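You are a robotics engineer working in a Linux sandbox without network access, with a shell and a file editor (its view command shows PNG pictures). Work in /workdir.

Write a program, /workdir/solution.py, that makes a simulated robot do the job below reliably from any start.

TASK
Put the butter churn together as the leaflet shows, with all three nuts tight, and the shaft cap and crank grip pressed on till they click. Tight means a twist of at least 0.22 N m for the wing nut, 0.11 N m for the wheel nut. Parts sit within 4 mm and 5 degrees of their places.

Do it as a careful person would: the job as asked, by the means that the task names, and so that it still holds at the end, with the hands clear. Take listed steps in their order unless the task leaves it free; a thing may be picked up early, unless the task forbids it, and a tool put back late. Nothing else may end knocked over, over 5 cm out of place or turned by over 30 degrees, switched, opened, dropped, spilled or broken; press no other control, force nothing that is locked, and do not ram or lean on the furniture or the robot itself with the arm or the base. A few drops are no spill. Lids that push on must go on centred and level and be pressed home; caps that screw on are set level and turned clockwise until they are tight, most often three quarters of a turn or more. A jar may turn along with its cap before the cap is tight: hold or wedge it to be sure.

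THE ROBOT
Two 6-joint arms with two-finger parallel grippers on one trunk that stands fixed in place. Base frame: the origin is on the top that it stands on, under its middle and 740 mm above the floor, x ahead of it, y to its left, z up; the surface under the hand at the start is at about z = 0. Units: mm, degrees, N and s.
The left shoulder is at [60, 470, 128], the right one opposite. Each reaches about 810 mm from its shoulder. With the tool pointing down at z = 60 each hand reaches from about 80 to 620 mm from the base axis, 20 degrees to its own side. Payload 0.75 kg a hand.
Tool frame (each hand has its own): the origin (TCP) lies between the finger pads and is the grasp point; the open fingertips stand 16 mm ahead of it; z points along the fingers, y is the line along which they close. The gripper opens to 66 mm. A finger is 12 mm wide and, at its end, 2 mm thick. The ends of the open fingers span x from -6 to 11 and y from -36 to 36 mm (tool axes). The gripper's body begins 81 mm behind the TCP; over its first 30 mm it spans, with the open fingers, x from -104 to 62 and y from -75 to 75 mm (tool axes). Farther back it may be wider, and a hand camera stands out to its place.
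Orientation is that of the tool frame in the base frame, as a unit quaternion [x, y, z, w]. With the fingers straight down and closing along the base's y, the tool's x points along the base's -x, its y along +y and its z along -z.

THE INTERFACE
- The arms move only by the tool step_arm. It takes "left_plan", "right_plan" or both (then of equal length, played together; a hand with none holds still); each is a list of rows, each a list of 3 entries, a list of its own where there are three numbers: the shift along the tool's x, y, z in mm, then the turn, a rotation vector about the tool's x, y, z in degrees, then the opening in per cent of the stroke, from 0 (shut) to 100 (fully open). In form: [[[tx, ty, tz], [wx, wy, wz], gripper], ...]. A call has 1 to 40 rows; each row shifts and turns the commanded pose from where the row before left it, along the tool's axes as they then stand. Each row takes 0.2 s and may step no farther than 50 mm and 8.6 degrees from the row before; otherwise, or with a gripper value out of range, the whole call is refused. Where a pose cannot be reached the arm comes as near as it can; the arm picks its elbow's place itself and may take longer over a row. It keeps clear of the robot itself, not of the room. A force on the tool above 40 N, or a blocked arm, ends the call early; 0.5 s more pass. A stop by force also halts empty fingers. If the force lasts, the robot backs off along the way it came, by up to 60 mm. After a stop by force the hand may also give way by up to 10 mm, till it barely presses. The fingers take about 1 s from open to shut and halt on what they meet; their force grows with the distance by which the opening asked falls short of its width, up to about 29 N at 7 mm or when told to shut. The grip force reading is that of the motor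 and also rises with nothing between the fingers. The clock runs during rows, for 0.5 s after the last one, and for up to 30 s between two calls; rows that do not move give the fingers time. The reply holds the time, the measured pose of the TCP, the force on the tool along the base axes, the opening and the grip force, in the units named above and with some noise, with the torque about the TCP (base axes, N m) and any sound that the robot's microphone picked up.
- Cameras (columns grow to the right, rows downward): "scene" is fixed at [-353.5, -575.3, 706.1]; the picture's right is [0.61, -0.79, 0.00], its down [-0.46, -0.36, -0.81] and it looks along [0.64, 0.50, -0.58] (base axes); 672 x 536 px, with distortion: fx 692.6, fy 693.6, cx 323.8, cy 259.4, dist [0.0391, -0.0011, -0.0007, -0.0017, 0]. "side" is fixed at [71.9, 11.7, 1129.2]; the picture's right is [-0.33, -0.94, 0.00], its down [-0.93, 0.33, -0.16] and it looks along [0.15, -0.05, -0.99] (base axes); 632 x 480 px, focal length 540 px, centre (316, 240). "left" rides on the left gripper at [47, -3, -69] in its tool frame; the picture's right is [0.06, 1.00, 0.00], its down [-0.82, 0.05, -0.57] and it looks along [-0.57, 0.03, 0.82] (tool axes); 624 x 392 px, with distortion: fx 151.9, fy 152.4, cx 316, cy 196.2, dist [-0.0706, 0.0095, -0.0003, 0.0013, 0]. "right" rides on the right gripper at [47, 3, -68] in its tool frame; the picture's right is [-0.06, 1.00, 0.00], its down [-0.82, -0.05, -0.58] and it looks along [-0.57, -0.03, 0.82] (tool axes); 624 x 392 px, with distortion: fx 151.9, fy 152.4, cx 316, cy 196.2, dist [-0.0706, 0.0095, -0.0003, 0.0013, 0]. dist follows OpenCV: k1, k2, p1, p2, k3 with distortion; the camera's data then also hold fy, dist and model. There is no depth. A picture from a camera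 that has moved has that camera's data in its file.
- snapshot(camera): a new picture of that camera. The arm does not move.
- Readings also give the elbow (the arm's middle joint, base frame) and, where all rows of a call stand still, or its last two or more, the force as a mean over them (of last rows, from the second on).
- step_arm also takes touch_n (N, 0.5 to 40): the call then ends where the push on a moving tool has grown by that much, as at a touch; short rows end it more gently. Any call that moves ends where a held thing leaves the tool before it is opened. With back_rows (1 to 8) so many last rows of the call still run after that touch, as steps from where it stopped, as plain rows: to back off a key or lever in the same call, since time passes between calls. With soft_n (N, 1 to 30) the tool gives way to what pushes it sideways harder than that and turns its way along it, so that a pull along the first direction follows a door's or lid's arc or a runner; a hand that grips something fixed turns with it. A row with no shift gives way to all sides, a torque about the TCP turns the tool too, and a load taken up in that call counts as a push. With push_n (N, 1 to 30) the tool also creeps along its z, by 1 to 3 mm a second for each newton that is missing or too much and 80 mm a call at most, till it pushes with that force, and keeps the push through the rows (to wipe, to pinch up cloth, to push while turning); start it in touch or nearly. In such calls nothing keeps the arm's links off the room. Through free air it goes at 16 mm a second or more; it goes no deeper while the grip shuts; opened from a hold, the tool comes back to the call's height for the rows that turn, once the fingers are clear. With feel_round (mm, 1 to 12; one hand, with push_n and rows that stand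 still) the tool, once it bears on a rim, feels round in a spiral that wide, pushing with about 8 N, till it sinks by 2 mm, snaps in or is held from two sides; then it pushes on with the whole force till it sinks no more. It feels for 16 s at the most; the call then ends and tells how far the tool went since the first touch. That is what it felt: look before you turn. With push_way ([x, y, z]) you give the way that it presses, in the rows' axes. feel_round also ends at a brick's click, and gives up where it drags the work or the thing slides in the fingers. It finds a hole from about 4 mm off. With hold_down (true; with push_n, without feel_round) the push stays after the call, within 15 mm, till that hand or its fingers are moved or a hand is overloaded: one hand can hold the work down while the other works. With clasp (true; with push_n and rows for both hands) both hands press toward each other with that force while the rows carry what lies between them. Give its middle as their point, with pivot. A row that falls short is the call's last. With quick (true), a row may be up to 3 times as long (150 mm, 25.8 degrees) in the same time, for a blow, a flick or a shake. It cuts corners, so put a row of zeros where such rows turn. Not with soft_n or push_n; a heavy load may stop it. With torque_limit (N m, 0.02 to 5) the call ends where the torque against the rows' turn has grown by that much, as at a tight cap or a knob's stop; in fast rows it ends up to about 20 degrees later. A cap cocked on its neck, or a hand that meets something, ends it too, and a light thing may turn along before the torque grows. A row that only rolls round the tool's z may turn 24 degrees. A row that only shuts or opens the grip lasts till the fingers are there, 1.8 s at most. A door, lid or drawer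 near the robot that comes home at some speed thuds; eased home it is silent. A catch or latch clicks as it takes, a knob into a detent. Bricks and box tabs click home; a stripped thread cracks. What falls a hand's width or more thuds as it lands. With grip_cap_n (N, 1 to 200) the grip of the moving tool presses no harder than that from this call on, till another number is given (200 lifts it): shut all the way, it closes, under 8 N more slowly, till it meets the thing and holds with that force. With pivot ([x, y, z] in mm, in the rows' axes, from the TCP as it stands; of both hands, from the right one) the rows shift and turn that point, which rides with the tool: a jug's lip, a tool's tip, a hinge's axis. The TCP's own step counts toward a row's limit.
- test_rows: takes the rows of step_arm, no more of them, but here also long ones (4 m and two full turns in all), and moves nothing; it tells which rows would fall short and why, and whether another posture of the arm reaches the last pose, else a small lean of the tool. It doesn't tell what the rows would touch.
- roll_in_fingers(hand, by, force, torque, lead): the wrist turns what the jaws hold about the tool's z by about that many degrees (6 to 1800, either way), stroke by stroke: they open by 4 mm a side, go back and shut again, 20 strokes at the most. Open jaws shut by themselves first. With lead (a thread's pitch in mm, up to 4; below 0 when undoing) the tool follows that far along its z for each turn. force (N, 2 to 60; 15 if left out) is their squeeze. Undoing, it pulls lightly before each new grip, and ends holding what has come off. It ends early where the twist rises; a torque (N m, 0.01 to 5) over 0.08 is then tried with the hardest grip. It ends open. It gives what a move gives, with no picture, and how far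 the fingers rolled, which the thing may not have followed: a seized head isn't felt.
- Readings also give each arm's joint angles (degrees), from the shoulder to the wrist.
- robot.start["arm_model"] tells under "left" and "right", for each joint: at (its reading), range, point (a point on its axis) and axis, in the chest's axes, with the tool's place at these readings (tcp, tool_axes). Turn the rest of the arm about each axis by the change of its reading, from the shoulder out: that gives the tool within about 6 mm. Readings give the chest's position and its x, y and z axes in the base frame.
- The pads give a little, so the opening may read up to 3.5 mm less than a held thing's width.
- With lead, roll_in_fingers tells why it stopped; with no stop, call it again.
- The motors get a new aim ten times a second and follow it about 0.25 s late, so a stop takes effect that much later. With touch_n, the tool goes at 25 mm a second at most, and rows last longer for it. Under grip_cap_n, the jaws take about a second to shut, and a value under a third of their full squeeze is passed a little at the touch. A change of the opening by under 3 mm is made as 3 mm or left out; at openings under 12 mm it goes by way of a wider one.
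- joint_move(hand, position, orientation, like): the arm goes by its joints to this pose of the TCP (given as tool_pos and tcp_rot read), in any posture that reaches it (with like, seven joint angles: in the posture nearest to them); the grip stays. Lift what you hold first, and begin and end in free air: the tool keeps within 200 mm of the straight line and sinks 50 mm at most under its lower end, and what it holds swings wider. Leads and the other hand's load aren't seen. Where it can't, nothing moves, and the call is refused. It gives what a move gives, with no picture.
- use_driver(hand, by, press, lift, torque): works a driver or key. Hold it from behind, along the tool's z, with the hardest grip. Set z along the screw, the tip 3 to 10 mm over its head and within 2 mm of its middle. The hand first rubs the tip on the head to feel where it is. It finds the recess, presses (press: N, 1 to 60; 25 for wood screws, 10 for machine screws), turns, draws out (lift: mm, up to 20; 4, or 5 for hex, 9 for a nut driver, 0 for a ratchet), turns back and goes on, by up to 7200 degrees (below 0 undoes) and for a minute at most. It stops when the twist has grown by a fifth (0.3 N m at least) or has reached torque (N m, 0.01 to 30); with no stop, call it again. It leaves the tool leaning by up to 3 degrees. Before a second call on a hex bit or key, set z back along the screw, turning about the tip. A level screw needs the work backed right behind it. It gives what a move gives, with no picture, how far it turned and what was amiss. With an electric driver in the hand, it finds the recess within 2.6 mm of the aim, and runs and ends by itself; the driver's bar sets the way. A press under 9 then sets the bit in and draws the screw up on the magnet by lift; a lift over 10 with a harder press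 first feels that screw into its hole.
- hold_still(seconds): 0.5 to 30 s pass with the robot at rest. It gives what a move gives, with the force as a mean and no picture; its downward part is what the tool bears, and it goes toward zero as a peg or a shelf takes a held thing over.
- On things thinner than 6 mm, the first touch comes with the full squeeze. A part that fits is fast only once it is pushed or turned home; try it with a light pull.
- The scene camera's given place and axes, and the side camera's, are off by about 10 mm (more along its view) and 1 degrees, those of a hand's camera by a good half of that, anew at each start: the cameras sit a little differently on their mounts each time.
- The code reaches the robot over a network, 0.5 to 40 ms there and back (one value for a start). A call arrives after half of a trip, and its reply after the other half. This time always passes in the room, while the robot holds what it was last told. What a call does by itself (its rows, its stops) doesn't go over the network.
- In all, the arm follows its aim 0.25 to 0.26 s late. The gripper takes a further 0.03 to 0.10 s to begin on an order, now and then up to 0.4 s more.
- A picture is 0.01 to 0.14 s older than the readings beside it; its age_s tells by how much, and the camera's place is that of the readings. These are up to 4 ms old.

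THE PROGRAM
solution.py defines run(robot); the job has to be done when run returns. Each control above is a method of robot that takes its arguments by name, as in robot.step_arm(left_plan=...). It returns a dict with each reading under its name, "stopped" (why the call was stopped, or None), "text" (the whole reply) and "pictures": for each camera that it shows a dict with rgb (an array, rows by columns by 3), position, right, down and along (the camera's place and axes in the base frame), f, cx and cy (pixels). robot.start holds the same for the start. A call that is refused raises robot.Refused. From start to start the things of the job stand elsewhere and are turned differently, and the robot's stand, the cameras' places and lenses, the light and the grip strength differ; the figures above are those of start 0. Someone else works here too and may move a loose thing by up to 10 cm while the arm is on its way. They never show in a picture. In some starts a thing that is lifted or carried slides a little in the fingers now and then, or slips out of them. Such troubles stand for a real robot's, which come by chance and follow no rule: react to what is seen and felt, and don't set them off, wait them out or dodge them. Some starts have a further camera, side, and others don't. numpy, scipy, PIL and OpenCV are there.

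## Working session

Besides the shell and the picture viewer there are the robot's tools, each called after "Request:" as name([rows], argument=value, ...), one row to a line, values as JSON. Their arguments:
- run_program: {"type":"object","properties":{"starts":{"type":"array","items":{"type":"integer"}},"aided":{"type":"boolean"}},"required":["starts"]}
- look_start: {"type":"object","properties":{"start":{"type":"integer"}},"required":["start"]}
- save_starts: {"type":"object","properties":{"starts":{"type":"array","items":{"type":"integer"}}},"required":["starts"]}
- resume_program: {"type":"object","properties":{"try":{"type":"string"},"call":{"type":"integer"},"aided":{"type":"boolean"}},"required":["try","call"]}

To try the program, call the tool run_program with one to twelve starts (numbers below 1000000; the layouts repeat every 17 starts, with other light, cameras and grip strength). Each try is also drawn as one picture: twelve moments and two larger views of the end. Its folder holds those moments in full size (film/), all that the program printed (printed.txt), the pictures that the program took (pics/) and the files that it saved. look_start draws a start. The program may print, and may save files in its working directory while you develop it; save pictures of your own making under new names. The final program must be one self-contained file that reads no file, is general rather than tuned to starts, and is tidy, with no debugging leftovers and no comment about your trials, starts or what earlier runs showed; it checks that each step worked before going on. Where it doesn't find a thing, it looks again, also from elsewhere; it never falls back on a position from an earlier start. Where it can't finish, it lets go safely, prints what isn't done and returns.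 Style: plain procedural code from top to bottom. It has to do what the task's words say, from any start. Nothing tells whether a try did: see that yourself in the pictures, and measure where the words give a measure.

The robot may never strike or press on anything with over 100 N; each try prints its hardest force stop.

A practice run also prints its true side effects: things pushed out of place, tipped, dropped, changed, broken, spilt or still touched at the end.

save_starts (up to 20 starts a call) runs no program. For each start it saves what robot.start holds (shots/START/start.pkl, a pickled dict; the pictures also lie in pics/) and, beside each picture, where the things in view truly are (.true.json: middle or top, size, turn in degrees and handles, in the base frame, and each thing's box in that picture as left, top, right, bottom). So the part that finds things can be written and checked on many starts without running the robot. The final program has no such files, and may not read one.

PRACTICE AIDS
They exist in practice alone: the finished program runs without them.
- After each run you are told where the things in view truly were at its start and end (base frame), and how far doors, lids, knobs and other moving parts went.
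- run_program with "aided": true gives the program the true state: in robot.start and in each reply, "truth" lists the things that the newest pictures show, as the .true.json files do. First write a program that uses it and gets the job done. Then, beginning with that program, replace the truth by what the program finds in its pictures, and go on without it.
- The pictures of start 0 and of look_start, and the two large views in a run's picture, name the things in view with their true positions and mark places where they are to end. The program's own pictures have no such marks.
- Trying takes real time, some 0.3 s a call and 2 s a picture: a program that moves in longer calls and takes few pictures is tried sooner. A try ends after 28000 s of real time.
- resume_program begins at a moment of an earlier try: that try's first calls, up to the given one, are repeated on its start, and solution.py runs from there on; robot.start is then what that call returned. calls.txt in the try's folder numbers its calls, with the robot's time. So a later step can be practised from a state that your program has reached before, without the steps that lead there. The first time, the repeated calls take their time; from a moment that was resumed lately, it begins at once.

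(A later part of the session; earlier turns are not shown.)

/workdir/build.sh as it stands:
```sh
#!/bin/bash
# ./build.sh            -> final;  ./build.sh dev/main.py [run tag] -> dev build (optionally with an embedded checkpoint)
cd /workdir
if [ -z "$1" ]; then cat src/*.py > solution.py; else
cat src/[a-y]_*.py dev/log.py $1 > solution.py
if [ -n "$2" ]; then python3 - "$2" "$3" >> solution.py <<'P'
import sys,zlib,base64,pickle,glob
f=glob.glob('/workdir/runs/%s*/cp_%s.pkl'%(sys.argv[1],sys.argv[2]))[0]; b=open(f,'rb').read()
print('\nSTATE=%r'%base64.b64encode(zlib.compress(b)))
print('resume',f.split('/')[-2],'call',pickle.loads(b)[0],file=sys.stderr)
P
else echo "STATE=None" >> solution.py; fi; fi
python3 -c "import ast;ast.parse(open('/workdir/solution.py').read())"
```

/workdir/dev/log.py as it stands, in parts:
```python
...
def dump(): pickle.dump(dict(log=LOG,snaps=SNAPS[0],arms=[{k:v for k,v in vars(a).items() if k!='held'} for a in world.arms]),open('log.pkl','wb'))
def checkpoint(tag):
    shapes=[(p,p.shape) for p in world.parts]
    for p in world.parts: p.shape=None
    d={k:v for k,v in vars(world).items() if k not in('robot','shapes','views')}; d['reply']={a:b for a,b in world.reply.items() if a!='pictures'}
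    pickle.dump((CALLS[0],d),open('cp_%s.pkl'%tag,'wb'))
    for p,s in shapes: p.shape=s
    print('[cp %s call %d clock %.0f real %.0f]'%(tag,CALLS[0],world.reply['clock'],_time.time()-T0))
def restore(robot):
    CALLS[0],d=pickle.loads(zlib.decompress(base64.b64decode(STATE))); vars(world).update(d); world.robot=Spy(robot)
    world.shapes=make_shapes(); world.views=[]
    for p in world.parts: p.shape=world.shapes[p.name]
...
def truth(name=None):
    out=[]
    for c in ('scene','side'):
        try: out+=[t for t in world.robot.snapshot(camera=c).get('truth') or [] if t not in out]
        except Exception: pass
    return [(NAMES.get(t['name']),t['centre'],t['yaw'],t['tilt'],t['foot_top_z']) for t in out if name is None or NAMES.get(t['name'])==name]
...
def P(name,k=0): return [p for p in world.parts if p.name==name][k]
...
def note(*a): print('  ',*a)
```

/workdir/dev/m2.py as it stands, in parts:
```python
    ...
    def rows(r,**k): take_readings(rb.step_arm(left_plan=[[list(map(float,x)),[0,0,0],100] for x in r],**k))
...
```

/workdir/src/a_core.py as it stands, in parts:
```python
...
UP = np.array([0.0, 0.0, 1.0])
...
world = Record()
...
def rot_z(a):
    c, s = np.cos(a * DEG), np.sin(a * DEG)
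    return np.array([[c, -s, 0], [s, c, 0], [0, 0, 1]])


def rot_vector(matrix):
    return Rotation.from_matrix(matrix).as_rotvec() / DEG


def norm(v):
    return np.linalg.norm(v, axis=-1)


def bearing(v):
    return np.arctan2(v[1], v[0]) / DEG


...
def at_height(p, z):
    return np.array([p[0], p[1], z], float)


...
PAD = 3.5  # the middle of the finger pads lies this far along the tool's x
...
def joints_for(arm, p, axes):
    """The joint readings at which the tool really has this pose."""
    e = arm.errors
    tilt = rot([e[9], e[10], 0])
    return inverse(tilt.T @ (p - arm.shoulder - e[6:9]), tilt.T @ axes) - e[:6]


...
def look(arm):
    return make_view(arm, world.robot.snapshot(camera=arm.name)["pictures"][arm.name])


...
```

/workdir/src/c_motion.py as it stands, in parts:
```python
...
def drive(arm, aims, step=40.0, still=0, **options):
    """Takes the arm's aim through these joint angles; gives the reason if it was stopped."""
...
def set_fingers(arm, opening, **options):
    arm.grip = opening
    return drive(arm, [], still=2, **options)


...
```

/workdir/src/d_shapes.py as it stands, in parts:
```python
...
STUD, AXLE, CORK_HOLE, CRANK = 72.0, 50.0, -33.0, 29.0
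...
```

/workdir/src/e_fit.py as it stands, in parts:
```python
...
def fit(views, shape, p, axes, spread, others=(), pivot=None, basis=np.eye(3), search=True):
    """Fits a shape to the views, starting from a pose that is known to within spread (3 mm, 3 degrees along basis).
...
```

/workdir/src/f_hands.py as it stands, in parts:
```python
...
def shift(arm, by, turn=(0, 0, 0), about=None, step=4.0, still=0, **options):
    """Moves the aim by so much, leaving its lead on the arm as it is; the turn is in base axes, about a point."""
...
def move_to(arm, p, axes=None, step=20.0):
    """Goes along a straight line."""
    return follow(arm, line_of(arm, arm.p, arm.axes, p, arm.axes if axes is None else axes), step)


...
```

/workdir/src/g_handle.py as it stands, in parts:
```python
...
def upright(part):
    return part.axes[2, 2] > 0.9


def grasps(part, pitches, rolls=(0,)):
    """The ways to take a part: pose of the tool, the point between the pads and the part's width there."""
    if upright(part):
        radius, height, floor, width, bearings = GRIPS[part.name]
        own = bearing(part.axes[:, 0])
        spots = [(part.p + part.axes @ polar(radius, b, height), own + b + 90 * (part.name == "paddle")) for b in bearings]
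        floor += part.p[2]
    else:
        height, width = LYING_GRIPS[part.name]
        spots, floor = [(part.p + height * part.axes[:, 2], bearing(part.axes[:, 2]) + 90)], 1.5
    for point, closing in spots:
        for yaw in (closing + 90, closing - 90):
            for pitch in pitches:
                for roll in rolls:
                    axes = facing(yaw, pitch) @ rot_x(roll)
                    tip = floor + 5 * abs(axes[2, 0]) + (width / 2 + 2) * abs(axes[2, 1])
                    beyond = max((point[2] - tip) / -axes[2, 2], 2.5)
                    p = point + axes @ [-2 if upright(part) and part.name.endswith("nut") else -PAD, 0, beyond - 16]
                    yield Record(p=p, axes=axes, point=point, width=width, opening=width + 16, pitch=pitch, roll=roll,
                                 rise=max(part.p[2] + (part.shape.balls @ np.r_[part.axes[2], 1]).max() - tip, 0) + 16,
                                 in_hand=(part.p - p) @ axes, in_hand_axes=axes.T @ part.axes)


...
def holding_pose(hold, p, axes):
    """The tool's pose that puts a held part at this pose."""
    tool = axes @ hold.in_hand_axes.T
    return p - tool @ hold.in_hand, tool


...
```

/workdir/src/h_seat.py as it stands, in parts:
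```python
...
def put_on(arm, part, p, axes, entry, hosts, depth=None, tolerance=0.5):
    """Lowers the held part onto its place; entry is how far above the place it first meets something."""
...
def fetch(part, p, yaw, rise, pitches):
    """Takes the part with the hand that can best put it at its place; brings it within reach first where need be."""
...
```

```bash
cd /workdir; cut -c1-160 runs/024_start9/printed.txt | head -75
```

```text
   116 [-0.28  0.56  6.04] 154.4 0.80 [-0.03, -0.14, 0.09] [ 2.8 -0.8  3.6]
   afresh 33.8 -25.3 [ 2.64 -0.76 19.75] [-0.5   0.02  0.26] 0.61 2
   ('wing nut', [295.0, 134.0, 156.0], 65.0, 0, [146.0, 166.0]) [310.0, 64.0, 74.0]
   296 [-0.31  1.65  5.78] 154.0 0.90 [-0.05, -0.01, 0.17] [-2.8  3.4  2. ]
   afresh 34.2 -25.2 [ 1.83 -0.69 20.44] [-0.43 -0.04  0.27] 0.62 2
   ('wing nut', [295.0, 134.0, 155.0], -114.0, 0, [145.0, 165.0]) [310.0, 64.0, 74.0]
   476 [-0.52  1.65  4.48] 153.5 0.81 [0.05, 0.16, 0.16] [-2.7  3.   5.4]
   afresh 33.8 -26.0 [ 1.69 -0.64 19.77] [-0.28 -0.04  0.25] 0.61 1
   ('wing nut', [296.0, 134.0, 155.0], 67.0, 0, [145.0, 165.0]) [310.0, 64.0, 74.0]
   657 [-0.15  1.49  4.4 ] 153.8 1.07 [0.18, 0.17, 0.12] [ 0.8 -2.5  4.2]
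   afresh 34.2 -26.0 [ 3.55 -0.57 20.7 ] [ 0.09 -0.32  0.27] 0.59 2
   ('wing nut', [296.0, 134.0, 154.0], -114.0, 0, [144.0, 164.0]) [310.0, 64.0, 74.0]
   838 [-0.08  1.63  3.35] 153.5 0.66 [-0.09, 0.02, 0.18] [-1.6  3.6  5.4]
   afresh 34.6 -25.2 [ 2.64 -0.74 21.01] [ 0.13 -0.23  0.34] 0.57 2
   ('wing nut', [296.0, 134.0, 153.0], 66.0, 0, [144.0, 163.0]) [310.0, 64.0, 74.0]
   1018 [-0.02  1.6   2.69] 154.2 0.72 [0.18, 0.21, 0.12] [-1.6  1.3  6.4]
   afresh 34.2 -25.0 [ 1.77 -0.53 20.49] [ 0.16 -0.18  0.12] 0.60 1
   ('wing nut', [296.0, 134.0, 153.0], -113.0, 0, [143.0, 163.0]) [310.0, 64.0, 74.0]
   1198 [0.34 1.29 2.85] 153.5 0.66 [-0.18, 0.01, 0.16] [-1.3  1.2  1.6]
   afresh 34.0 -26.9 [ 2.51 -1.18 20.18] [ 0.35 -0.5   0.39] 0.61 2
   ('wing nut', [296.0, 134.0, 152.0], 67.0, 0, [142.0, 162.0]) [310.0, 64.0, 74.0]
   1380 [0.29 1.56 1.23] 153.8 0.89 [-0.02, 0.01, 0.15] [-1.5  3.2  4. ]
   afresh 34.4 -24.9 [ 3.11 -0.09 20.88] [ 0.59 -0.69  0.1 ] 0.61 2
   ('wing nut', [296.0, 134.0, 152.0], -113.0, 0, [142.0, 161.0]) [310.0, 64.0, 74.0]
   1560 [0.17 0.92 1.38] 153.4 0.51 [-0.12, -0.04, 0.19] [-1.8  1.2  3.7]
   afresh 34.0 -26.5 [ 2.28 -0.68 20.13] [ 0.87 -0.78  0.22] 0.62 2
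   ('wing nut', [296.0, 134.0, 151.0], 67.0, 0, [141.0, 161.0]) [310.0, 64.0, 74.0]
[cp nut_s9 call 568 clock 796 real 107]
   1570 [0.28 0.04 1.49] -17.3 0.46 [0.0, -0.05, 0.12] [-3.8  3.4 -0.6]
   1600 [-0.24 -0.14  1.12] 12.8 0.14 [0.14, 0.13, 0.09] [-1.4  0.2  3.6]
   1631 [-0.43  0.16  0.59] 42.4 0.28 [0.04, 0.03, 0.13] [-3.   1.1  1.3]
   1661 [-0.43  0.56  0.26] 72.2 0.26 [0.19, 0.21, 0.16] [-1.7 -1.1  5.2]
   1691 [-0.25  0.98 -0.09] 102.0 0.53 [0.05, 0.15, 0.14] [-1.5  0.9  1.8]
   1721 [ 0.07  1.19 -0.51] 132.6 0.51 [0.1, 0.05, 0.14] [-1.3  1.4  1.6]
   afresh 34.9 -25.8 [ 4.55 -0.32 21.51] [ 2.9  -0.49  0.2 ] 0.63 2
   ('wing nut', [296.0, 134.0, 150.0], -114.0, 0, [140.0, 160.0]) [310.0, 64.0, 74.0]
[cp nut_s10 call 597 clock 830 real 142]
   1752 [ 0.49 -0.04  0.72] -16.2 0.57 [0.11, 0.07, 0.1] [-1.5  0.7  3.5]
   1782 [0.06 0.1  0.6 ] 15.0 0.30 [-0.08, 0.0, 0.12] [-3.8  3.2  0.3]
   1812 [-0.16  0.28  0.85] 45.6 0.48 [-0.02, -0.31, 0.14] [-5.3  5.5 -0.4]
   1842 [-0.37  0.38  0.42] 76.2 0.35 [0.0, -0.21, 0.17] [-4.4  5.3 -0.4]
   1872 [-0.16  0.79  0.27] 106.4 0.22 [0.0, -0.03, 0.17] [-5.   5.4 -0.1]
   1902 [-0.04  1.31  0.01] 135.5 0.66 [-0.26, 0.09, 0.19] [-6.1  6.8 -0.3]
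   afresh 34.2 -24.7 [ 1.89 -0.37 20.54] [ 3.32 -0.47  0.36] 0.60 2
   ('wing nut', [296.0, 134.0, 150.0], 66.0, 0, [140.0, 160.0]) [310.0, 64.0, 74.0]
[cp nut_s11 call 625 clock 865 real 173]
   1933 [0.15 0.12 0.15] -15.3 0.61 [-0.15, 0.16, 0.12] [-3.4  4.2  0.6]
   1965 [-0.15  0.46 -0.27] 15.1 0.52 [0.12, 0.12, 0.13] [-0.6  0.9  2.2]
   1996 [ 0.11  0.68 -0.68] 45.4 0.55 [0.14, 0.19, 0.12] [ 0.7 -1.4  5.3]
   2028 [ 0.06  0.95 -1.15] 76.0 0.60 [0.19, 0.26, 0.16] [-0.3 -1.   5.1]
   2039 [ 0.15  1.03 -1.27] 86.1 0.82 [0.17, 0.23, 0.2] [ 0.  -1.3  4.7]
   2060 [ 0.43  0.75 -1.47] 107.3 0.63 [0.28, 0.17, 0.12] [-0.1 -0.3  4.6]
   2092 [ 0.68  0.63 -1.9 ] 140.2 0.30 [0.24, 0.03, 0.12] [0.3 0.4 3.9]
   afresh 34.4 -29.2 [ 5.87 -0.48 20.98] [ 5.57 -0.05  0.39] 0.62 2
   ('wing nut', [296.0, 134.0, 149.0], -112.0, 0, [139.0, 159.0]) [310.0, 64.0, 74.0]
[cp nut_s12 call 653 clock 898 real 209]
   2112 [ 0.4  -0.02 -0.51] -18.5 0.40 [0.2, -0.01, 0.11] [-1.5  1.   0.6]
   2143 [ 0.15 -0.13 -1.07] 13.4 0.93 [0.21, 0.01, 0.14] [-1.2  0.2  1.7]
   2174 [-0.12  0.18 -1.37] 46.5 0.19 [0.02, -0.14, 0.14] [-4.2  3.2 -0.8]
   2204 [-0.35  0.43 -2.1 ] 77.4 0.78 [-0.04, -0.16, 0.13] [-5.9  5.7 -2.4]
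   2235 [-0.31  0.61 -2.55] 108.0 0.76 [-0.11, -0.03, 0.16] [-4.1  5.4 -1.8]
   2266 [-0.1   1.02 -2.72] 138.0 0.65 [-0.13, 0.02, 0.14] [-5.1  5.5 -3.3]
   2276 [ 0.04  0.97 -2.66] 148.0 0.51 [-0.06, -0.04, 0.23] [-3.9  4.8 -2.8]
[cp nut_snug call 670 clock 920 real 239]
   149.8 0.68 [-0.14, 0.04, 0.17] 33.6 [] (([296.0, 134.0, 148.0], 73.0), -78.0)
   151.7 0.74 [-0.15, 0.08, 0.17] 33.6 [] 
   153.9 0.61 [-0.12, -0.04, 0.14] 33.6 [] 
   155.5 1.00 [-0.06, 0.03, 0.18] 33.6 [] (([296.0, 134.0, 148.0], 68.0), -78.0)
   158.0 0.54 [0.17, 0.0, 0.12] 33.6 [] 
   159.6 0.85 [0.17, 0.0, 0.13] 33.6 [] 
   161.7 0.83 [0.13, -0.05, 0.12] 33.6 [] (([296.0, 134.0, 148.0], 62.0), -79.0)
   164.0 0.45 [0.14, -0.03, 0.13] 33.6 [] 
   165.7 0.80 [0.15, 0.02, 0.11] 33.6 [] 
   afresh 33.2 -15.5 [ 1.01  0.18 20.22] [5.15 1.89 0.29] 0.58 2
   -14.1 0.33 [0.0, -0.03, 0.13] 33.2 [] (([296.0, 134.0, 148.0], 56.0), -79.0)
```

```bash
cd /workdir
cat > src/i_screw.py <<'E'
# ---------------------------------------------------------------- screwing

def wind(arm, grasp, nut, angle, lead, pace, **options):
    """Takes the hand clockwise round the nut's axis, pace degrees a row, sinking by lead a turn; gives the angle made."""
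    count, roll = int(abs(angle) / pace) + 1, arm.q[5]
    joints = np.array([joints_for(arm, *holding_pose(grasp, nut.p - lead * a / 360 * UP, rot_z(-a) @ nut.axes))
                       for a in np.linspace(0, angle, count + 1)])
    joints[:, 5] = np.unwrap(joints[:, 5], period=360)
    stopped = drive(arm, arm.aim + joints[1:] - joints[0], still=1, **options)
    return arm.q[5] - roll, stopped


def turn_nut(arm, grasp, nut, angle, lead, pace, **options):
    made, stopped = wind(arm, grasp, nut, angle, lead, pace, **options)
    nut.p, nut.axes = nut.p - lead * made / 360 * UP, rot_z(-made) @ nut.axes
    return made, stopped


def grip_afresh(arm, nut, grasp):
    """Opens, winds the wrist back, lines the fingers up with the nut by sight and shuts them on it."""
    arm.held = None
    set_fingers(arm, grasp.opening)
    back = (arm.q[5] + 158) // nut.shape.period * nut.shape.period
    wind(arm, grasp, nut, -back, 0, 7)
    nut.p, nut.axes, support = fit([look(arm)], nut.shape, nut.p, rot_z(back) @ nut.axes, [2, 2, 0.2, 0, 0, 6])
    p, axes = holding_pose(grasp, nut.p, nut.axes)
    for _ in range(3):
        turn = rot_vector(axes @ arm.axes.T)
        if norm(p - arm.p) < 1.6 and norm(turn) < 2:
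            break
        shift(arm, p - arm.p, turn)
    set_fingers(arm, 0)
    note('afresh', arm.opening, '%.1f' % arm.q[5], (nut.p - arm.p) @ arm.axes, rot_vector(axes @ arm.axes.T), '%.2f' % support, _, nut.p)
E
cat > dev/m11.py <<'E'
def down(arm,n,g,limit,fast=1500):
    total=0; n.p=at_height(n.p,146); n.axes=rot_z(bearing(n.axes[:,0]))
    while total<limit-5:
        made,stopped=turn_nut(arm,g,n,min(155-arm.q[5],limit-total),1.25,7 if total<fast else 3,torque_limit=.15); total+=made
        note('%.0f'%total,stopped,world.reply['left_moment'],truth('wing nut'),truth('lid')[0][1:])
        if stopped: return True
        if total<limit-5: grip_afresh(arm,n,g)
def run(robot):
  try:
    restore(robot); L,R=world.arms; rb=world.robot
    b=P("base"); d=P('lid'); n0=P('wing nut',0); n0.p=np.array([183.,-14,0]); n0.axes=rot_z(109)
    for k in (0,1):
        p=b.p+b.axes@[STUD*(2*k-1),0,139]; n=P('wing nut',k)
        arm,g,A=fetch(n,p,0,30,(0,)); note(n.in_hand,g.in_hand)
        put_on(arm,n,p,A,12,[d,b],depth=5,tolerance=.5); checkpoint('nut%d_on'%k)
        down(arm,n,g,(1850,2600)[k])
        if k==0: arm.held=None; set_fingers(arm,g.opening); move_to(arm,arm.p+40*UP); checkpoint('nut0_down')
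    checkpoint('nut_snug')
    for k in range(24):
        if arm.q[5]>165: grip_afresh(arm,n,g)
        turn_nut(arm,g,n,1.5,1.25,3); t=world.reply['text']
        note('%.1f %.2f'%(arm.q[5],(arm.aim-arm.q)[5]),world.reply['left_moment'],arm.opening,[l for l in t.split('\n') if 'sound' in l.lower() or 'hear' in l.lower()],(truth('wing nut')[-1][1:3],truth('base')[0][2]) if k%3==0 else '')
  finally: dump()
VERBOSE=False
E
sed -i 's/"wing nut": (0, 15.5, 4, 36, \[0\])/"wing nut": (0, 15.5, 5, 36, [0])/' src/g_handle.py
./build.sh dev/m11.py 018 nut1_stood
```

```text
resume 018_start9 call 443
```

Request:
resume_program(try="018_start9", call=443, aided=true)

```text
start 9: the program ran to its end; ended at 1145 s after 347 calls; force stops 0; side effects: ch lid is still touched; ch wing2 is still touched; picture: runs/025_start9/film.png
truly, at the start (base frame, mm): churn base middle [330.0, 13.0, 74.0], turned -93.0 degrees; churn jar middle [329.0, 239.0, 56.0], turned -6.0 degrees; churn shaft middle [450.0, 180.0, 83.0], turned -90.0 degrees; churn paddle middle [545.0, 288.0, 15.0], turned -66.0 degrees; churn paddle middle [499.0, 448.0, 15.0], turned 19.0 degrees; seal ring middle [338.0, 422.0, 7.0], turned 133.0 degrees; churn lid middle [302.0, -211.0, 28.0], turned -90.0 degrees; small pinion middle [418.0, -346.0, 8.0], turned 45.0 degrees; spacer bush middle [430.0, -228.0, 6.0], turned 157.0 degrees; crank wheel middle [609.0, -457.0, 14.0], turned 40.0 degrees; cork stopper middle [221.0, 174.0, 13.0], turned 16.0 degrees; wing nut middle [448.0, -28.0, 8.0], turned 122.0 degrees; wing nut middle [511.0, -425.0, 8.0], turned 8.0 degrees; shaft cap middle [200.0, 292.0, 8.0], turned -69.0 degrees; wheel nut middle [593.0, -309.0, 11.0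], turned -77.0 degrees; crank grip middle [130.0, -68.0, 10.0], turned 177.0 degrees
truly, at the end (base frame, mm): churn base middle [313.0, 64.0, 74.0], turned -77.0 degrees; churn jar middle [313.0, 62.0, 66.0], turned -59.0 degrees; churn shaft middle [313.0, 63.0, 96.0], turned -86.0 degrees; churn paddle middle [313.0, 62.0, 62.0], turned 94.0 degrees; churn paddle middle [313.0, 62.0, 92.0], turned -87.0 degrees; seal ring middle [314.0, 61.0, 118.0], turned 93.0 degrees; churn lid middle [317.0, 64.0, 153.0], turned -77.0 degrees; small pinion middle [418.0, -346.0, 8.0], turned 45.0 degrees; spacer bush middle [430.0, -228.0, 6.0], turned 157.0 degrees; crank wheel middle [609.0, -457.0, 14.0], turned 40.0 degrees; cork stopper middle [221.0, 174.0, 13.0], turned 16.0 degrees; wing nut middle [297.0, 134.0, 150.0], turned 132.0 degrees; wing nut middle [329.0, -7.0, 149.0], turned -76.0 degrees; shaft cap middle [200.0, 292.0, 8.0], turned -69.0 degrees; wheel nut middle [593.0, -309.0, 11.0], turned -77.0 degrees; crank grip middle [130.0, -68.0, 10.0], turned 177.0 degrees
, 150.0], 132.0, 0, [140.0, 160.0]), ('wing nut', [328.0, -6.0, 150.0], -6.0, 0, [140.0, 160.0])] ([317.0, 65.0, 152.0], -77.0, 0, [125.0, 180.0])
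   afresh 34.4 -25.5 [ 2.46 -0.05 21.13] [ 0.01 -0.1  -0.16] 0.45 2 [328.5   -6.09 139.65]
   1984 None [-0.01, 0.03, 0.0] [('wing nut', [297.0, 134.0, 150.0], 133.0, 0, [140.0, 160.0]), ('wing nut', [330.0, -6.0, 149.0], 174.0, 0, [140.0, 159.0])] ([317.0, 65.0, 152.0], -77.0, 0, [125.0, 180.0])
   afresh 33.6 -25.0 [ 1.1   0.17 18.9 ] [ 0.48 -0.28 -0.2 ] 0.45 2 [330.13  -5.57 139.01]
   2164 None [0.0, -0.04, 0.0] [('wing nut', [297.0, 134.0, 150.0], 133.0, 0, [140.0, 160.0]), ('wing nut', [330.0, -6.0, 149.0], -6.0, 0, [139.0, 159.0])] ([318.0, 65.0, 152.0], -76.0, 0, [125.0, 180.0])
   afresh 33.6 -25.3 [ 2.14  0.14 19.1 ] [-0.22  0.16 -0.17] 0.47 2 [330.11  -5.71 138.37]
   2210 stopped in row 17 (right hand): the torque grew by the amount asked; the commanded pose is now the measured one [-0.02, 0.01, 0.02] [('wing nut', [297.0, 134.0, 150.0], 132.0, 0, [140.0, 160.0]), ('wing nut', [329.0, -7.0, 149.0], -52.0, 0, [139.0, 159.0])] ([317.0, 64.0, 153.0], -77.0, 0, [124.0, 181.0])
[cp nut_snug call 734 clock 1122 real 506]
   21.3 1.05 [0.0, -0.03, 0.04] 33.6 [] (([329.0, -7.0, 149.0], -52.0), -77.0)
   22.9 0.95 [-0.03, -0.02, 0.0] 33.6 [] 
   24.1 1.24 [0.01, -0.01, -0.02] 33.6 [] 
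   25.6 1.17 [-0.02, 0.0, 0.01] 33.6 [] (([329.0, -7.0, 149.0], -57.0), -77.0)
   27.0 1.25 [-0.05, 0.02, 0.02] 33.6 [] 
   28.5 1.30 [-0.03, -0.03, 0.01] 33.6 [] 
   29.7 1.54 [0.01, -0.01, -0.03] 33.6 [] (([329.0, -7.0, 149.0], -61.0), -77.0)
   31.4 1.38 [0.04, -0.05, -0.01] 33.6 [] 
   32.8 1.47 [0.01, 0.02, 0.0] 33.6 [] 
   34.5 1.30 [-0.01, 0.04, 0.02] 33.6 [] (([329.0, -7.0, 149.0], -65.0), -77.0)
   35.7 1.52 [-0.01, -0.03, 0.01] 33.6 [] 
   37.4 1.39 [0.0, 0.0, 0.0] 33.4 [] 
   38.7 1.58 [0.02, -0.01, 0.0] 33.4 [] (([329.0, -7.0, 149.0], -68.0), -77.0)
   40.4 1.40 [0.01, -0.04, 0.0] 33.4 [] 
   41.7 1.52 [-0.02, 0.03, 0.01] 33.2 [] 
   43.3 1.49 [0.01, 0.02, -0.02] 33.2 [] (([329.0, -7.0, 149.0], -70.0), -77.0)
   44.5 1.72 [0.01, 0.01, -0.01] 33.0 [] 
   46.5 1.27 [-0.02, -0.02, -0.04] 33.0 [] 
   48.2 1.03 [-0.01, 0.03, 0.02] 32.8 [] (([329.0, -7.0, 149.0], -71.0), -77.0)
   49.7 1.06 [0.0, -0.01, -0.01] 32.5 [] 
   51.3 0.95 [0.02, -0.05, 0.02] 32.5 [] 
   52.5 1.17 [-0.01, 0.04, 0.04] 32.5 [] (([329.0, -7.0, 149.0], -74.0), -77.0)
   53.9 1.29 [0.04, -0.02, 0.0] 32.5 [] 
   55.5 1.20 [-0.03, -0.02, -0.01] 32.5 []
```

```bash
cd /workdir; sed "s/('wing nut', //g" runs/025_start9/printed.txt | cut -c1-230 | head -75
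```

```text
   fetch wing nut left 0
   at grasp [-0.14 -0.67  1.81]
   opening 33.8 33.2
   [ 3.07 -0.19 18.91] [ 2.  0. 21.]
   gauge [-0.16  0.04 -0.03] miss [-0.36 -0.11 -1.64] part [-0.53 -0.07 15.36] [[295.0, 133.0, 164.0], -179.0, 2, [154.0, 174.0]), [220.0, -61.0, 10.0], 67.0, 0, [0.0, 20.0])]
   entered [-0.26 -0.61  8.93] 12 [ 3.8 -3.9  4.5]
   down [-0.37  0.24  6.77] [ 3.  -2.7  6.8] [[295.0, 134.0, 156.0], -179.0, 0, [146.0, 166.0]), [220.0, -61.0, 10.0], 67.0, 0, [0.0, 20.0])]
[cp nut0_on call 466 clock 648 real 23]
   116 None [0.14, 0.12, 0.15] [[295.0, 134.0, 156.0], 65.0, 0, [146.0, 166.0]), [220.0, -61.0, 10.0], 67.0, 0, [0.0, 20.0])] ([314.0, 65.0, 152.0], -78.0, 0, [125.0, 180.0])
   afresh 34.2 -23.4 [ 2.   -0.42 20.55] [0.18 0.05 0.16] 0.60 2 [296.38 134.37 145.58]
   294 None [-0.05, 0.0, 0.12] [[295.0, 134.0, 155.0], -113.0, 0, [145.0, 165.0]), [220.0, -61.0, 10.0], 67.0, 0, [0.0, 20.0])] ([314.0, 65.0, 152.0], -78.0, 0, [125.0, 180.0])
   afresh 34.2 -27.3 [ 2.22 -0.57 20.68] [-0.18 -0.34 -0.5 ] 0.60 2 [296.64 134.33 144.91]
   475 None [0.06, -0.02, 0.15] [[296.0, 134.0, 155.0], 66.0, 0, [145.0, 165.0]), [220.0, -61.0, 10.0], 67.0, 0, [0.0, 20.0])] ([314.0, 65.0, 152.0], -78.0, 0, [125.0, 180.0])
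   afresh 34.4 -25.0 [ 2.94 -0.57 21.15] [-0.23 -0.27 -0.07] 0.61 0 [296.51 134.23 144.26]
   654 None [0.2, 0.17, 0.13] [[296.0, 134.0, 154.0], -113.0, 0, [144.0, 164.0]), [220.0, -61.0, 10.0], 67.0, 0, [0.0, 20.0])] ([314.0, 65.0, 152.0], -78.0, 0, [125.0, 180.0])
   afresh 34.9 -25.0 [ 2.25 -0.54 21.8 ] [-0.23 -0.27  0.78] 0.59 0 [296.56 134.37 143.61]
   833 None [0.34, 0.19, 0.14] [[296.0, 134.0, 153.0], 68.0, 0, [144.0, 163.0]), [220.0, -61.0, 10.0], 67.0, 0, [0.0, 20.0])] ([314.0, 65.0, 152.0], -78.0, 0, [125.0, 180.0])
   afresh 33.6 -26.6 [ 2.19 -0.57 18.97] [-0.14 -0.14 -0.26] 0.59 2 [296.72 134.49 142.96]
   1013 None [0.2, -0.01, 0.08] [[296.0, 134.0, 153.0], -113.0, 0, [143.0, 163.0]), [220.0, -61.0, 10.0], 67.0, 0, [0.0, 20.0])] ([314.0, 65.0, 152.0], -78.0, 0, [125.0, 180.0])
   afresh 34.9 -26.4 [ 1.87 -0.37 21.62] [ 0.13  0.02 -0.39] 0.60 2 [296.96 134.47 142.3 ]
   1194 None [0.35, -0.02, 0.11] [[296.0, 134.0, 152.0], 66.0, 0, [142.0, 162.0]), [220.0, -61.0, 10.0], 67.0, 0, [0.0, 20.0])] ([314.0, 65.0, 152.0], -78.0, 0, [125.0, 180.0])
   afresh 34.9 -24.7 [ 2.69 -0.4  21.99] [-0.06 -0.09  0.6 ] 0.62 0 [296.96 134.41 141.64]
   1373 None [0.35, 0.03, 0.11] [[296.0, 134.0, 152.0], -113.0, 0, [142.0, 161.0]), [220.0, -61.0, 10.0], 67.0, 0, [0.0, 20.0])] ([314.0, 65.0, 152.0], -78.0, 0, [125.0, 180.0])
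   afresh 34.4 -26.9 [ 1.97 -0.72 21.19] [-0.05 -0.27 -0.35] 0.59 2 [297.   134.45 140.99]
   1554 None [0.04, 0.06, 0.16] [[296.0, 134.0, 151.0], 66.0, 0, [141.0, 161.0]), [220.0, -61.0, 10.0], 67.0, 0, [0.0, 20.0])] ([315.0, 65.0, 152.0], -78.0, 0, [125.0, 180.0])
   afresh 33.8 -25.0 [ 1.82 -0.6  19.74] [-0.41 -0.1   0.09] 0.61 1 [296.97 134.45 140.33]
   1733 None [0.03, 0.12, 0.09] [[296.0, 134.0, 150.0], -113.0, 0, [140.0, 160.0]), [220.0, -61.0, 10.0], 67.0, 0, [0.0, 20.0])] ([315.0, 65.0, 152.0], -78.0, 0, [125.0, 180.0])
   afresh 34.9 -24.9 [ 0.64 -0.76 21.67] [-0.44 -0.22  1.29] 0.60 0 [296.96 134.16 139.68]
   1848 None [0.12, 0.2, 0.14] [[296.0, 134.0, 150.0], 131.0, 0, [140.0, 160.0]), [220.0, -61.0, 10.0], 67.0, 0, [0.0, 20.0])] ([315.0, 65.0, 152.0], -78.0, 0, [125.0, 180.0])
[cp nut0_down call 579 clock 848 real 220]
   fetch wing nut right 0
   at grasp [ 1.13 -0.36 -0.35]
   opening 34.9 32.2
   [ 0.53  1.03 20.68] [ 2. -0. 21.]
   gauge [ 0.37 -0.13  0.18] miss [ 0.25 -0.23 -0.35] part [ 0.62 -0.37 16.65] [[296.0, 134.0, 150.0], 131.0, 0, [140.0, 160.0]), [327.0, -6.0, 165.0], 0.0, 2, [155.0, 175.0]), [326.0, -7.0, 165.0], 0.0, 2, [154.0, 175.0])]
   entered [-0.53 -0.63  7.34] 12 [ 6.4 13.4  5.2]
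   down [-0.48 -0.66  7.22] [ 6.  13.1  6.8] [[296.0, 134.0, 150.0], 131.0, 0, [140.0, 160.0]), [325.0, -7.0, 156.0], 0.0, 0, [146.0, 166.0])]
[cp nut1_on call 601 clock 884 real 245]
   185 None [-0.03, -0.03, -0.06] [[296.0, 134.0, 150.0], 131.0, 0, [140.0, 160.0]), [325.0, -7.0, 156.0], 175.0, 0, [146.0, 166.0])] ([315.0, 65.0, 152.0], -78.0, 0, [125.0, 180.0])
   afresh 33.6 -25.7 [ 3.27  0.3  18.91] [-0.15 -0.1  -0.16] 0.48 2 [325.33  -6.5  145.34]
   365 None [0.01, 0.03, -0.06] [[296.0, 134.0, 150.0], 132.0, 0, [140.0, 160.0]), [327.0, -7.0, 155.0], -5.0, 0, [145.0, 165.0])] ([316.0, 65.0, 152.0], -78.0, 0, [125.0, 180.0])
   afresh 34.9 -25.3 [ 2.41  0.4  20.93] [ 0.1   0.3  -0.12] 0.48 1 [327.02  -6.3  144.71]
   545 None [-0.03, -0.03, -0.02] [[296.0, 134.0, 150.0], 132.0, 0, [140.0, 160.0]), [327.0, -7.0, 154.0], 175.0, 0, [145.0, 164.0])] ([316.0, 65.0, 152.0], -78.0, 0, [125.0, 180.0])
   afresh 34.2 -24.6 [ 0.9  -0.1  20.28] [0.48 0.06 0.75] 0.48 0 [327.27  -6.39 144.07]
   724 None [-0.04, 0.01, -0.05] [[296.0, 134.0, 150.0], 132.0, 0, [140.0, 160.0]), [327.0, -7.0, 154.0], -4.0, 0, [144.0, 164.0])] ([316.0, 65.0, 152.0], -78.0, 0, [125.0, 180.0])
   afresh 34.9 -25.6 [ 0.95  0.48 21.27] [ 0.33 -0.11  1.24] 0.49 0 [327.03  -6.04 143.45]
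   904 None [-0.03, 0.01, -0.04] [[296.0, 134.0, 150.0], 132.0, 0, [140.0, 160.0]), [327.0, -7.0, 153.0], 176.0, 0, [143.0, 163.0])] ([316.0, 65.0, 152.0], -78.0, 0, [125.0, 180.0])
   afresh 33.6 -27.6 [ 2.53  0.31 18.68] [ 0.13 -0.05 -0.49] 0.47 1 [326.96  -6.08 142.82]
   1086 None [-0.02, -0.01, -0.01] [[296.0, 134.0, 150.0], 132.0, 0, [140.0, 160.0]), [327.0, -6.0, 153.0], -6.0, 0, [143.0, 162.0])] ([316.0, 65.0, 152.0], -78.0, 0, [125.0, 180.0])
   afresh 34.9 -24.9 [ 2.01 -0.19 21.72] [ 0.08 -0.01 -0.23] 0.45 1 [327.41  -5.96 142.18]
   1265 None [-0.01, 0.04, 0.04] [[296.0, 134.0, 150.0], 132.0, 0, [140.0, 160.0]), [328.0, -6.0, 152.0], 174.0, 0, [142.0, 162.0])] ([316.0, 65.0, 152.0], -77.0, 0, [125.0, 180.0])
   afresh 34.9 -24.8 [ 3.24  0.27 21.75] [-0.16  0.24  0.32] 0.44 0 [327.62  -6.25 141.55]
   1444 None [-0.02, 0.01, -0.01] [[296.0, 134.0, 150.0], 132.0, 0, [140.0, 160.0]), [328.0, -6.0, 151.0], -5.0, 0, [141.0, 161.0])] ([316.0, 65.0, 152.0], -77.0, 0, [125.0, 180.0])
   afresh 34.9 -24.9 [ 2.63  0.16 21.58] [-0.08  0.16  1.34] 0.46 0 [327.96  -6.09 140.92]
   1623 None [-0.02, 0.05, 0.0] [[297.0, 134.0, 150.0], 132.0, 0, [140.0, 160.0]), [328.0, -6.0, 151.0], 175.0, 0, [141.0, 161.0])] ([317.0, 65.0, 152.0], -77.0, 0, [125.0, 180.0])
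   afresh 33.6 -26.7 [ 1.88  0.14 18.94] [ 0.2   0.04 -0.19] 0.44 2 [328.57  -6.08 140.28]
   1804 None [0.0, 0.03, -0.02] [[297.0, 134.0, 150.0], 132.0, 0, [140.0, 160.0]), [328.0, -6.0, 150.0], -6.0, 0, [140.0, 160.0])] ([317.0, 65.0, 152.0], -77.0, 0, [125.0, 180.0])
   afresh 34.4 -25.5 [ 2.46 -0.05 21.13] [ 0.01 -0.1  -0.16] 0.45 2 [328.5   -6.09 139.65]
   1984 None [-0.01, 0.03, 0.0] [[297.0, 134.0, 150.0], 133.0, 0, [140.0, 160.0]), [330.0, -6.0, 149.0], 174.0, 0, [140.0, 159.0])] ([317.0, 65.0, 152.0], -77.0, 0, [125.0, 180.0])
   afresh 33.6 -25.0 [ 1.1   0.17 18.9 ] [ 0.48 -0.28 -0.2 ] 0.45 2 [330.13  -5.57 139.01]
   2164 None [0.0, -0.04, 0.0] [[297.0, 134.0, 150.0], 133.0, 0, [140.0, 160.0]), [330.0, -6.0, 149.0], -6.0, 0, [139.0, 159.0])] ([318.0, 65.0, 152.0], -76.0, 0, [125.0, 180.0])
   afresh 33.6 -25.3 [ 2.14  0.14 19.1 ] [-0.22  0.16 -0.17] 0.47 2 [330.11  -5.71 138.37]
   2210 stopped in row 17 (right hand): the torque grew by the amount asked; the commanded pose is now the measured one [-0.02, 0.01, 0.02] [[297.0, 134.0, 150.0], 132.0, 0, [140.0, 160.0]), [329.0, -7.0, 149.0], -52.0, 0, [139.0,
[cp nut_snug call 734 clock 1122 real 506]
   21.3 1.05 [0.0, -0.03, 0.04] 33.6 [] (([329.0, -7.0, 149.0], -52.0), -77.0)
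   22.9 0.95 [-0.03, -0.02, 0.0] 33.6 [] 
   24.1 1.24 [0.01, -0.01, -0.02] 33.6 [] 
   25.6 1.17 [-0.02, 0.0, 0.01] 33.6 [] (([329.0, -7.0, 149.0], -57.0), -77.0)
   27.0 1.25 [-0.05, 0.02, 0.02] 33.6 [] 
   28.5 1.30 [-0.03, -0.03, 0.01] 33.6 [] 
   29.7 1.54 [0.01, -0.01, -0.03] 33.6 [] (([329.0, -7.0, 149.0], -61.0), -77.0)
   31.4 1.38 [0.04, -0.05, -0.01] 33.6 [] 
   32.8 1.47 [0.01, 0.02, 0.0] 33.6 [] 
   34.5 1.30 [-0.01, 0.04, 0.02] 33.6 [] (([329.0, -7.0, 149.0], -65.0), -77.0)
   35.7 1.52 [-0.01, -0.03, 0.01] 33.6 [] 
```

```bash
cd /workdir; python3 - <<'E'
s=open('dev/log.py').read()
s=s.replace("for c in ('scene','side'):","for c in ('side',):")
open('dev/log.py','w').write(s)
E
cat >> dev/log.py <<'E'
def M(arm): return np.array(world.reply[arm.name+'_moment'])
def heard(): return [l for l in world.reply['text'].split('\n') if any(w in l.lower() for w in('sound','hear','click','crack','microph'))]
E
cat > dev/m12.py <<'E'
def run(robot):
  try:
    restore(robot); L,R=world.arms; rb=world.robot; arm=R
    b=P("base"); d=P('lid'); n=P('wing nut',1)
    g=min(grasps(n,[0]),key=lambda g:norm(rot_vector(g.axes@arm.axes.T)))
    note(M(arm),arm.p-n.p)
    g.in_hand[2]=23.5
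    grip_afresh(arm,n,g)
    for k in range(36):
        turn_nut(arm,g,n,2,1.25,3)
        note('%.1f %.2f'%(arm.q[5],(arm.aim-arm.q)[5]),M(arm),arm.opening,heard(),[t[1:3] for t in truth() if t[0] in('base','wing nut')] if k%4==0 else '')
    look(arm)
  finally: dump()
VERBOSE=False
E
./build.sh dev/m12.py 025 nut_snug
```

```text
resume 025_start9 call 734
```

Request:
resume_program(try="025_start9", call=734, aided=true)

```text
start 9: the program ran to its end; ended at 1162 s after 53 calls; force stops 0; side effects: ch wing2 is still touched; picture: runs/026_start9/film.png
truly, at the start (base frame, mm): churn base middle [330.0, 13.0, 74.0], turned -93.0 degrees; churn jar middle [329.0, 239.0, 56.0], turned -6.0 degrees; churn shaft middle [450.0, 180.0, 83.0], turned -90.0 degrees; churn paddle middle [545.0, 288.0, 15.0], turned -66.0 degrees; churn paddle middle [499.0, 448.0, 15.0], turned 19.0 degrees; seal ring middle [338.0, 422.0, 7.0], turned 133.0 degrees; churn lid middle [302.0, -211.0, 28.0], turned -90.0 degrees; small pinion middle [418.0, -346.0, 8.0], turned 45.0 degrees; spacer bush middle [430.0, -228.0, 6.0], turned 157.0 degrees; crank wheel middle [609.0, -457.0, 14.0], turned 40.0 degrees; cork stopper middle [221.0, 174.0, 13.0], turned 16.0 degrees; wing nut middle [448.0, -28.0, 8.0], turned 122.0 degrees; wing nut middle [511.0, -425.0, 8.0], turned 8.0 degrees; shaft cap middle [200.0, 292.0, 8.0], turned -69.0 degrees; wheel nut middle [593.0, -309.0, 11.0], turned -77.0 degrees; crank grip middle [130.0, -68.0, 10.0], turned 177.0 degrees
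truly, at the end (base frame, mm): churn base middle [313.0, 63.0, 74.0], turned -77.0 degrees; churn jar middle [313.0, 61.0, 66.0], turned -59.0 degrees; churn shaft middle [313.0, 63.0, 96.0], turned -87.0 degrees; churn paddle middle [313.0, 62.0, 62.0], turned 94.0 degrees; churn paddle middle [313.0, 62.0, 92.0], turned -87.0 degrees; seal ring middle [314.0, 61.0, 118.0], turned 92.0 degrees; churn lid middle [317.0, 64.0, 153.0], turned -77.0 degrees; small pinion middle [418.0, -346.0, 8.0], turned 45.0 degrees; spacer bush middle [430.0, -228.0, 6.0], turned 157.0 degrees; crank wheel middle [609.0, -457.0, 14.0], turned 40.0 degrees; cork stopper middle [221.0, 174.0, 13.0], turned 16.0 degrees; wing nut middle [297.0, 134.0, 150.0], turned 132.0 degrees; wing nut middle [328.0, -7.0, 149.0], turned -32.0 degrees; shaft cap middle [200.0, 292.0, 8.0], turned -69.0 degrees; wheel nut middle [593.0, -309.0, 11.0], turned -77.0 degrees; crank grip middle [130.0, -68.0, 10.0], turned 177.0 degrees
   [ 0.1  0.  -0.2] [ 1.41  0.14 18.9 ]
   afresh 34.9 20.0 [ 3.63  0.67 24.51] [-0.23  0.25 -0.17] 0.46 2 [329.46  -6.37 138.17]
   21.8 1.05 [0.13 0.01 0.21] 34.9 [] [([313.0, 64.0, 74.0], -77.0), ([297.0, 134.0, 150.0], 132.0), ([329.0, -7.0, 149.0], -54.0)]
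   23.4 1.36 [ 0.09 -0.14  0.21] 34.9 [] 
   25.4 1.36 [ 0.06 -0.11  0.24] 34.9 [] 
   27.6 1.20 [-0.06 -0.03  0.26] 34.9 [] 
   29.5 1.31 [-0.04 -0.11  0.28] 34.9 [] [([313.0, 64.0, 74.0], -77.0), ([297.0, 134.0, 150.0], 132.0), ([329.0, -7.0, 149.0], -61.0)]
   31.7 1.06 [0.18 0.04 0.33] 34.9 [] 
   33.0 1.74 [ 0.07 -0.16  0.36] 34.9 [] 
   35.1 1.64 [ 0.04 -0.08  0.4 ] 34.9 [] 
   37.2 1.60 [ 0.13 -0.02  0.33] 34.6 [] [([313.0, 64.0, 74.0], -77.0), ([297.0, 134.0, 150.0], 132.0), ([329.0, -7.0, 149.0], -65.0)]
   39.3 1.47 [ 0.1  -0.13  0.36] 34.9 [] 
   41.3 1.41 [ 0.03 -0.13  0.31] 34.9 [] 
   43.3 1.45 [ 0.   -0.13  0.29] 34.9 [] 
   45.3 1.41 [-0.23  0.08  0.28] 34.6 [] [([313.0, 64.0, 74.0], -77.0), ([297.0, 134.0, 150.0], 132.0), ([329.0, -7.0, 149.0], -66.0)]
   47.6 1.09 [-0.06 -0.09  0.24] 34.6 [] 
   49.5 1.20 [ 0.1  -0.09  0.21] 34.4 [] 
   51.9 0.84 [-0.15  0.04  0.06] 34.2 [] 
   54.0 0.76 [-0.07  0.13  0.04] 33.8 [] [([313.0, 64.0, 74.0], -77.0), ([297.0, 134.0, 150.0], 132.0), ([329.0, -7.0, 149.0], -67.0)]
   55.8 0.91 [0.   0.02 0.06] 23.1 [] 
   57.6 1.08 [ 0.25 -0.06  0.05] 22.9 [] 
   59.8 0.87 [ 0.23 -0.07  0.02] 22.7 [] 
   61.6 1.08 [0.11 0.   0.05] 22.7 [] [([313.0, 64.0, 74.0], -77.0), ([297.0, 134.0, 150.0], 133.0), ([329.0, -6.0, 149.0], -59.0)]
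   64.0 0.71 [0.12 0.   0.05] 22.3 [] 
   66.1 0.54 [-0.09  0.06 -0.13] 2.9 [] 
   67.8 0.91 [ 0.17 -0.08 -0.01] 2.7 [] 
   69.7 0.95 [ 0.14 -0.07  0.09] 2.7 [] [([313.0, 63.0, 74.0], -77.0), ([297.0, 134.0, 150.0], 132.0), ([328.0, -7.0, 149.0], -12.0)]
   71.8 0.88 [ 0.13 -0.15  0.05] 2.7 [] 
   73.6 1.04 [-0.08  0.06  0.13] 2.7 [] 
   75.6 1.09 [0.   0.1  0.13] 2.7 [] 
   77.8 0.89 [0.03 0.08 0.17] 2.7 [] [([313.0, 63.0, 74.0], -77.0), ([297.0, 134.0, 150.0], 132.0), ([328.0, -7.0, 149.0], -19.0)]
   79.6 1.11 [ 0.11 -0.03  0.14] 2.7 [] 
   81.5 1.17 [ 0.   -0.23  0.12] 2.7 [] 
   83.3 1.38 [-0.21 -0.05  0.2 ] 2.7 [] 
   85.6 1.07 [-0.05 -0.26  0.18] 2.7 [] [([313.0, 63.0, 74.0], -77.0), ([297.0, 134.0, 150.0], 132.0), ([328.0, -7.0, 149.0], -27.0)]
   87.5 1.13 [-0.05 -0.2   0.2 ] 2.7 [] 
   89.4 1.26 [-0.05 -0.23  0.18] 2.7 [] 
   91.3 1.33 [-0.03 -0.31  0.16] 2.7 []
```

```bash
cd /workdir; head -16 runs/026_start9/printed.txt | cut -c1-200
```

```text
   [ 0.1  0.  -0.2] [ 1.41  0.14 18.9 ]
   afresh 34.9 20.0 [ 3.63  0.67 24.51] [-0.23  0.25 -0.17] 0.46 2 [329.46  -6.37 138.17]
   21.8 1.05 [0.13 0.01 0.21] 34.9 [] [([313.0, 64.0, 74.0], -77.0), ([297.0, 134.0, 150.0], 132.0), ([329.0, -7.0, 149.0], -54.0)]
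   23.4 1.36 [ 0.09 -0.14  0.21] 34.9 [] 
   25.4 1.36 [ 0.06 -0.11  0.24] 34.9 [] 
   27.6 1.20 [-0.06 -0.03  0.26] 34.9 [] 
   29.5 1.31 [-0.04 -0.11  0.28] 34.9 [] [([313.0, 64.0, 74.0], -77.0), ([297.0, 134.0, 150.0], 132.0), ([329.0, -7.0, 149.0], -61.0)]
   31.7 1.06 [0.18 0.04 0.33] 34.9 [] 
   33.0 1.74 [ 0.07 -0.16  0.36] 34.9 [] 
   35.1 1.64 [ 0.04 -0.08  0.4 ] 34.9 [] 
   37.2 1.60 [ 0.13 -0.02  0.33] 34.6 [] [([313.0, 64.0, 74.0], -77.0), ([297.0, 134.0, 150.0], 132.0), ([329.0, -7.0, 149.0], -65.0)]
   39.3 1.47 [ 0.1  -0.13  0.36] 34.9 [] 
   41.3 1.41 [ 0.03 -0.13  0.31] 34.9 [] 
   43.3 1.45 [ 0.   -0.13  0.29] 34.9 [] 
   45.3 1.41 [-0.23  0.08  0.28] 34.6 [] [([313.0, 64.0, 74.0], -77.0), ([297.0, 134.0, 150.0], 132.0), ([329.0, -7.0, 149.0], -66.0)]
   47.6 1.09 [-0.06 -0.09  0.24] 34.6 [] 
```

```bash
cd /workdir
python3 - <<'E'
def sub(f,a,b):
    s=open(f).read(); assert a in s,(f,a); open(f,'w').write(s.replace(a,b))
sub('src/g_handle.py','"wing nut": (0, 15.5, 5, 36, [0])','"wing nut": (0, 9, 5, 15.6, [90])')
sub('src/g_handle.py','[-2 if upright(part) and part.name.endswith("nut") else -PAD, 0, beyond - 16]','[-PAD, 0, beyond - 16]')
sub('src/i_screw.py','set_fingers(arm, grasp.opening)','set_fingers(arm, 2 * nut.shape.radius + 7)')
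E
cat > dev/m12.py <<'E'
def run(robot):
  try:
    restore(robot); L,R=world.arms; rb=world.robot; arm=R
    b=P("base"); d=P('lid'); n=P('wing nut',1)
    g0=min(grasps(n,[0]),key=lambda g:joints_for(arm,g.p,g.axes)[5]); g=g0
    set_fingers(arm,51); drive(arm,[arm.aim+(joints_for(arm,g.p,g.axes)[5]-arm.q[5])*np.eye(6)[5]],still=1); shift(arm,g.p-arm.p)
    grip_afresh(arm,n,g); look(arm)
    for k in range(50):
        turn_nut(arm,g,n,3,1.25,3)
        note('%.1f %.2f'%(arm.q[5],(arm.aim-arm.q)[5]),M(arm),arm.opening,heard(),[t[1:3] for t in truth() if t[0] in('base','wing nut')] if k%4==0 else '')
        if k%10==9: look(arm)
  finally: dump()
VERBOSE=False
E
./build.sh dev/m12.py 025 nut_snug
```

```text
resume 025_start9 call 734
```

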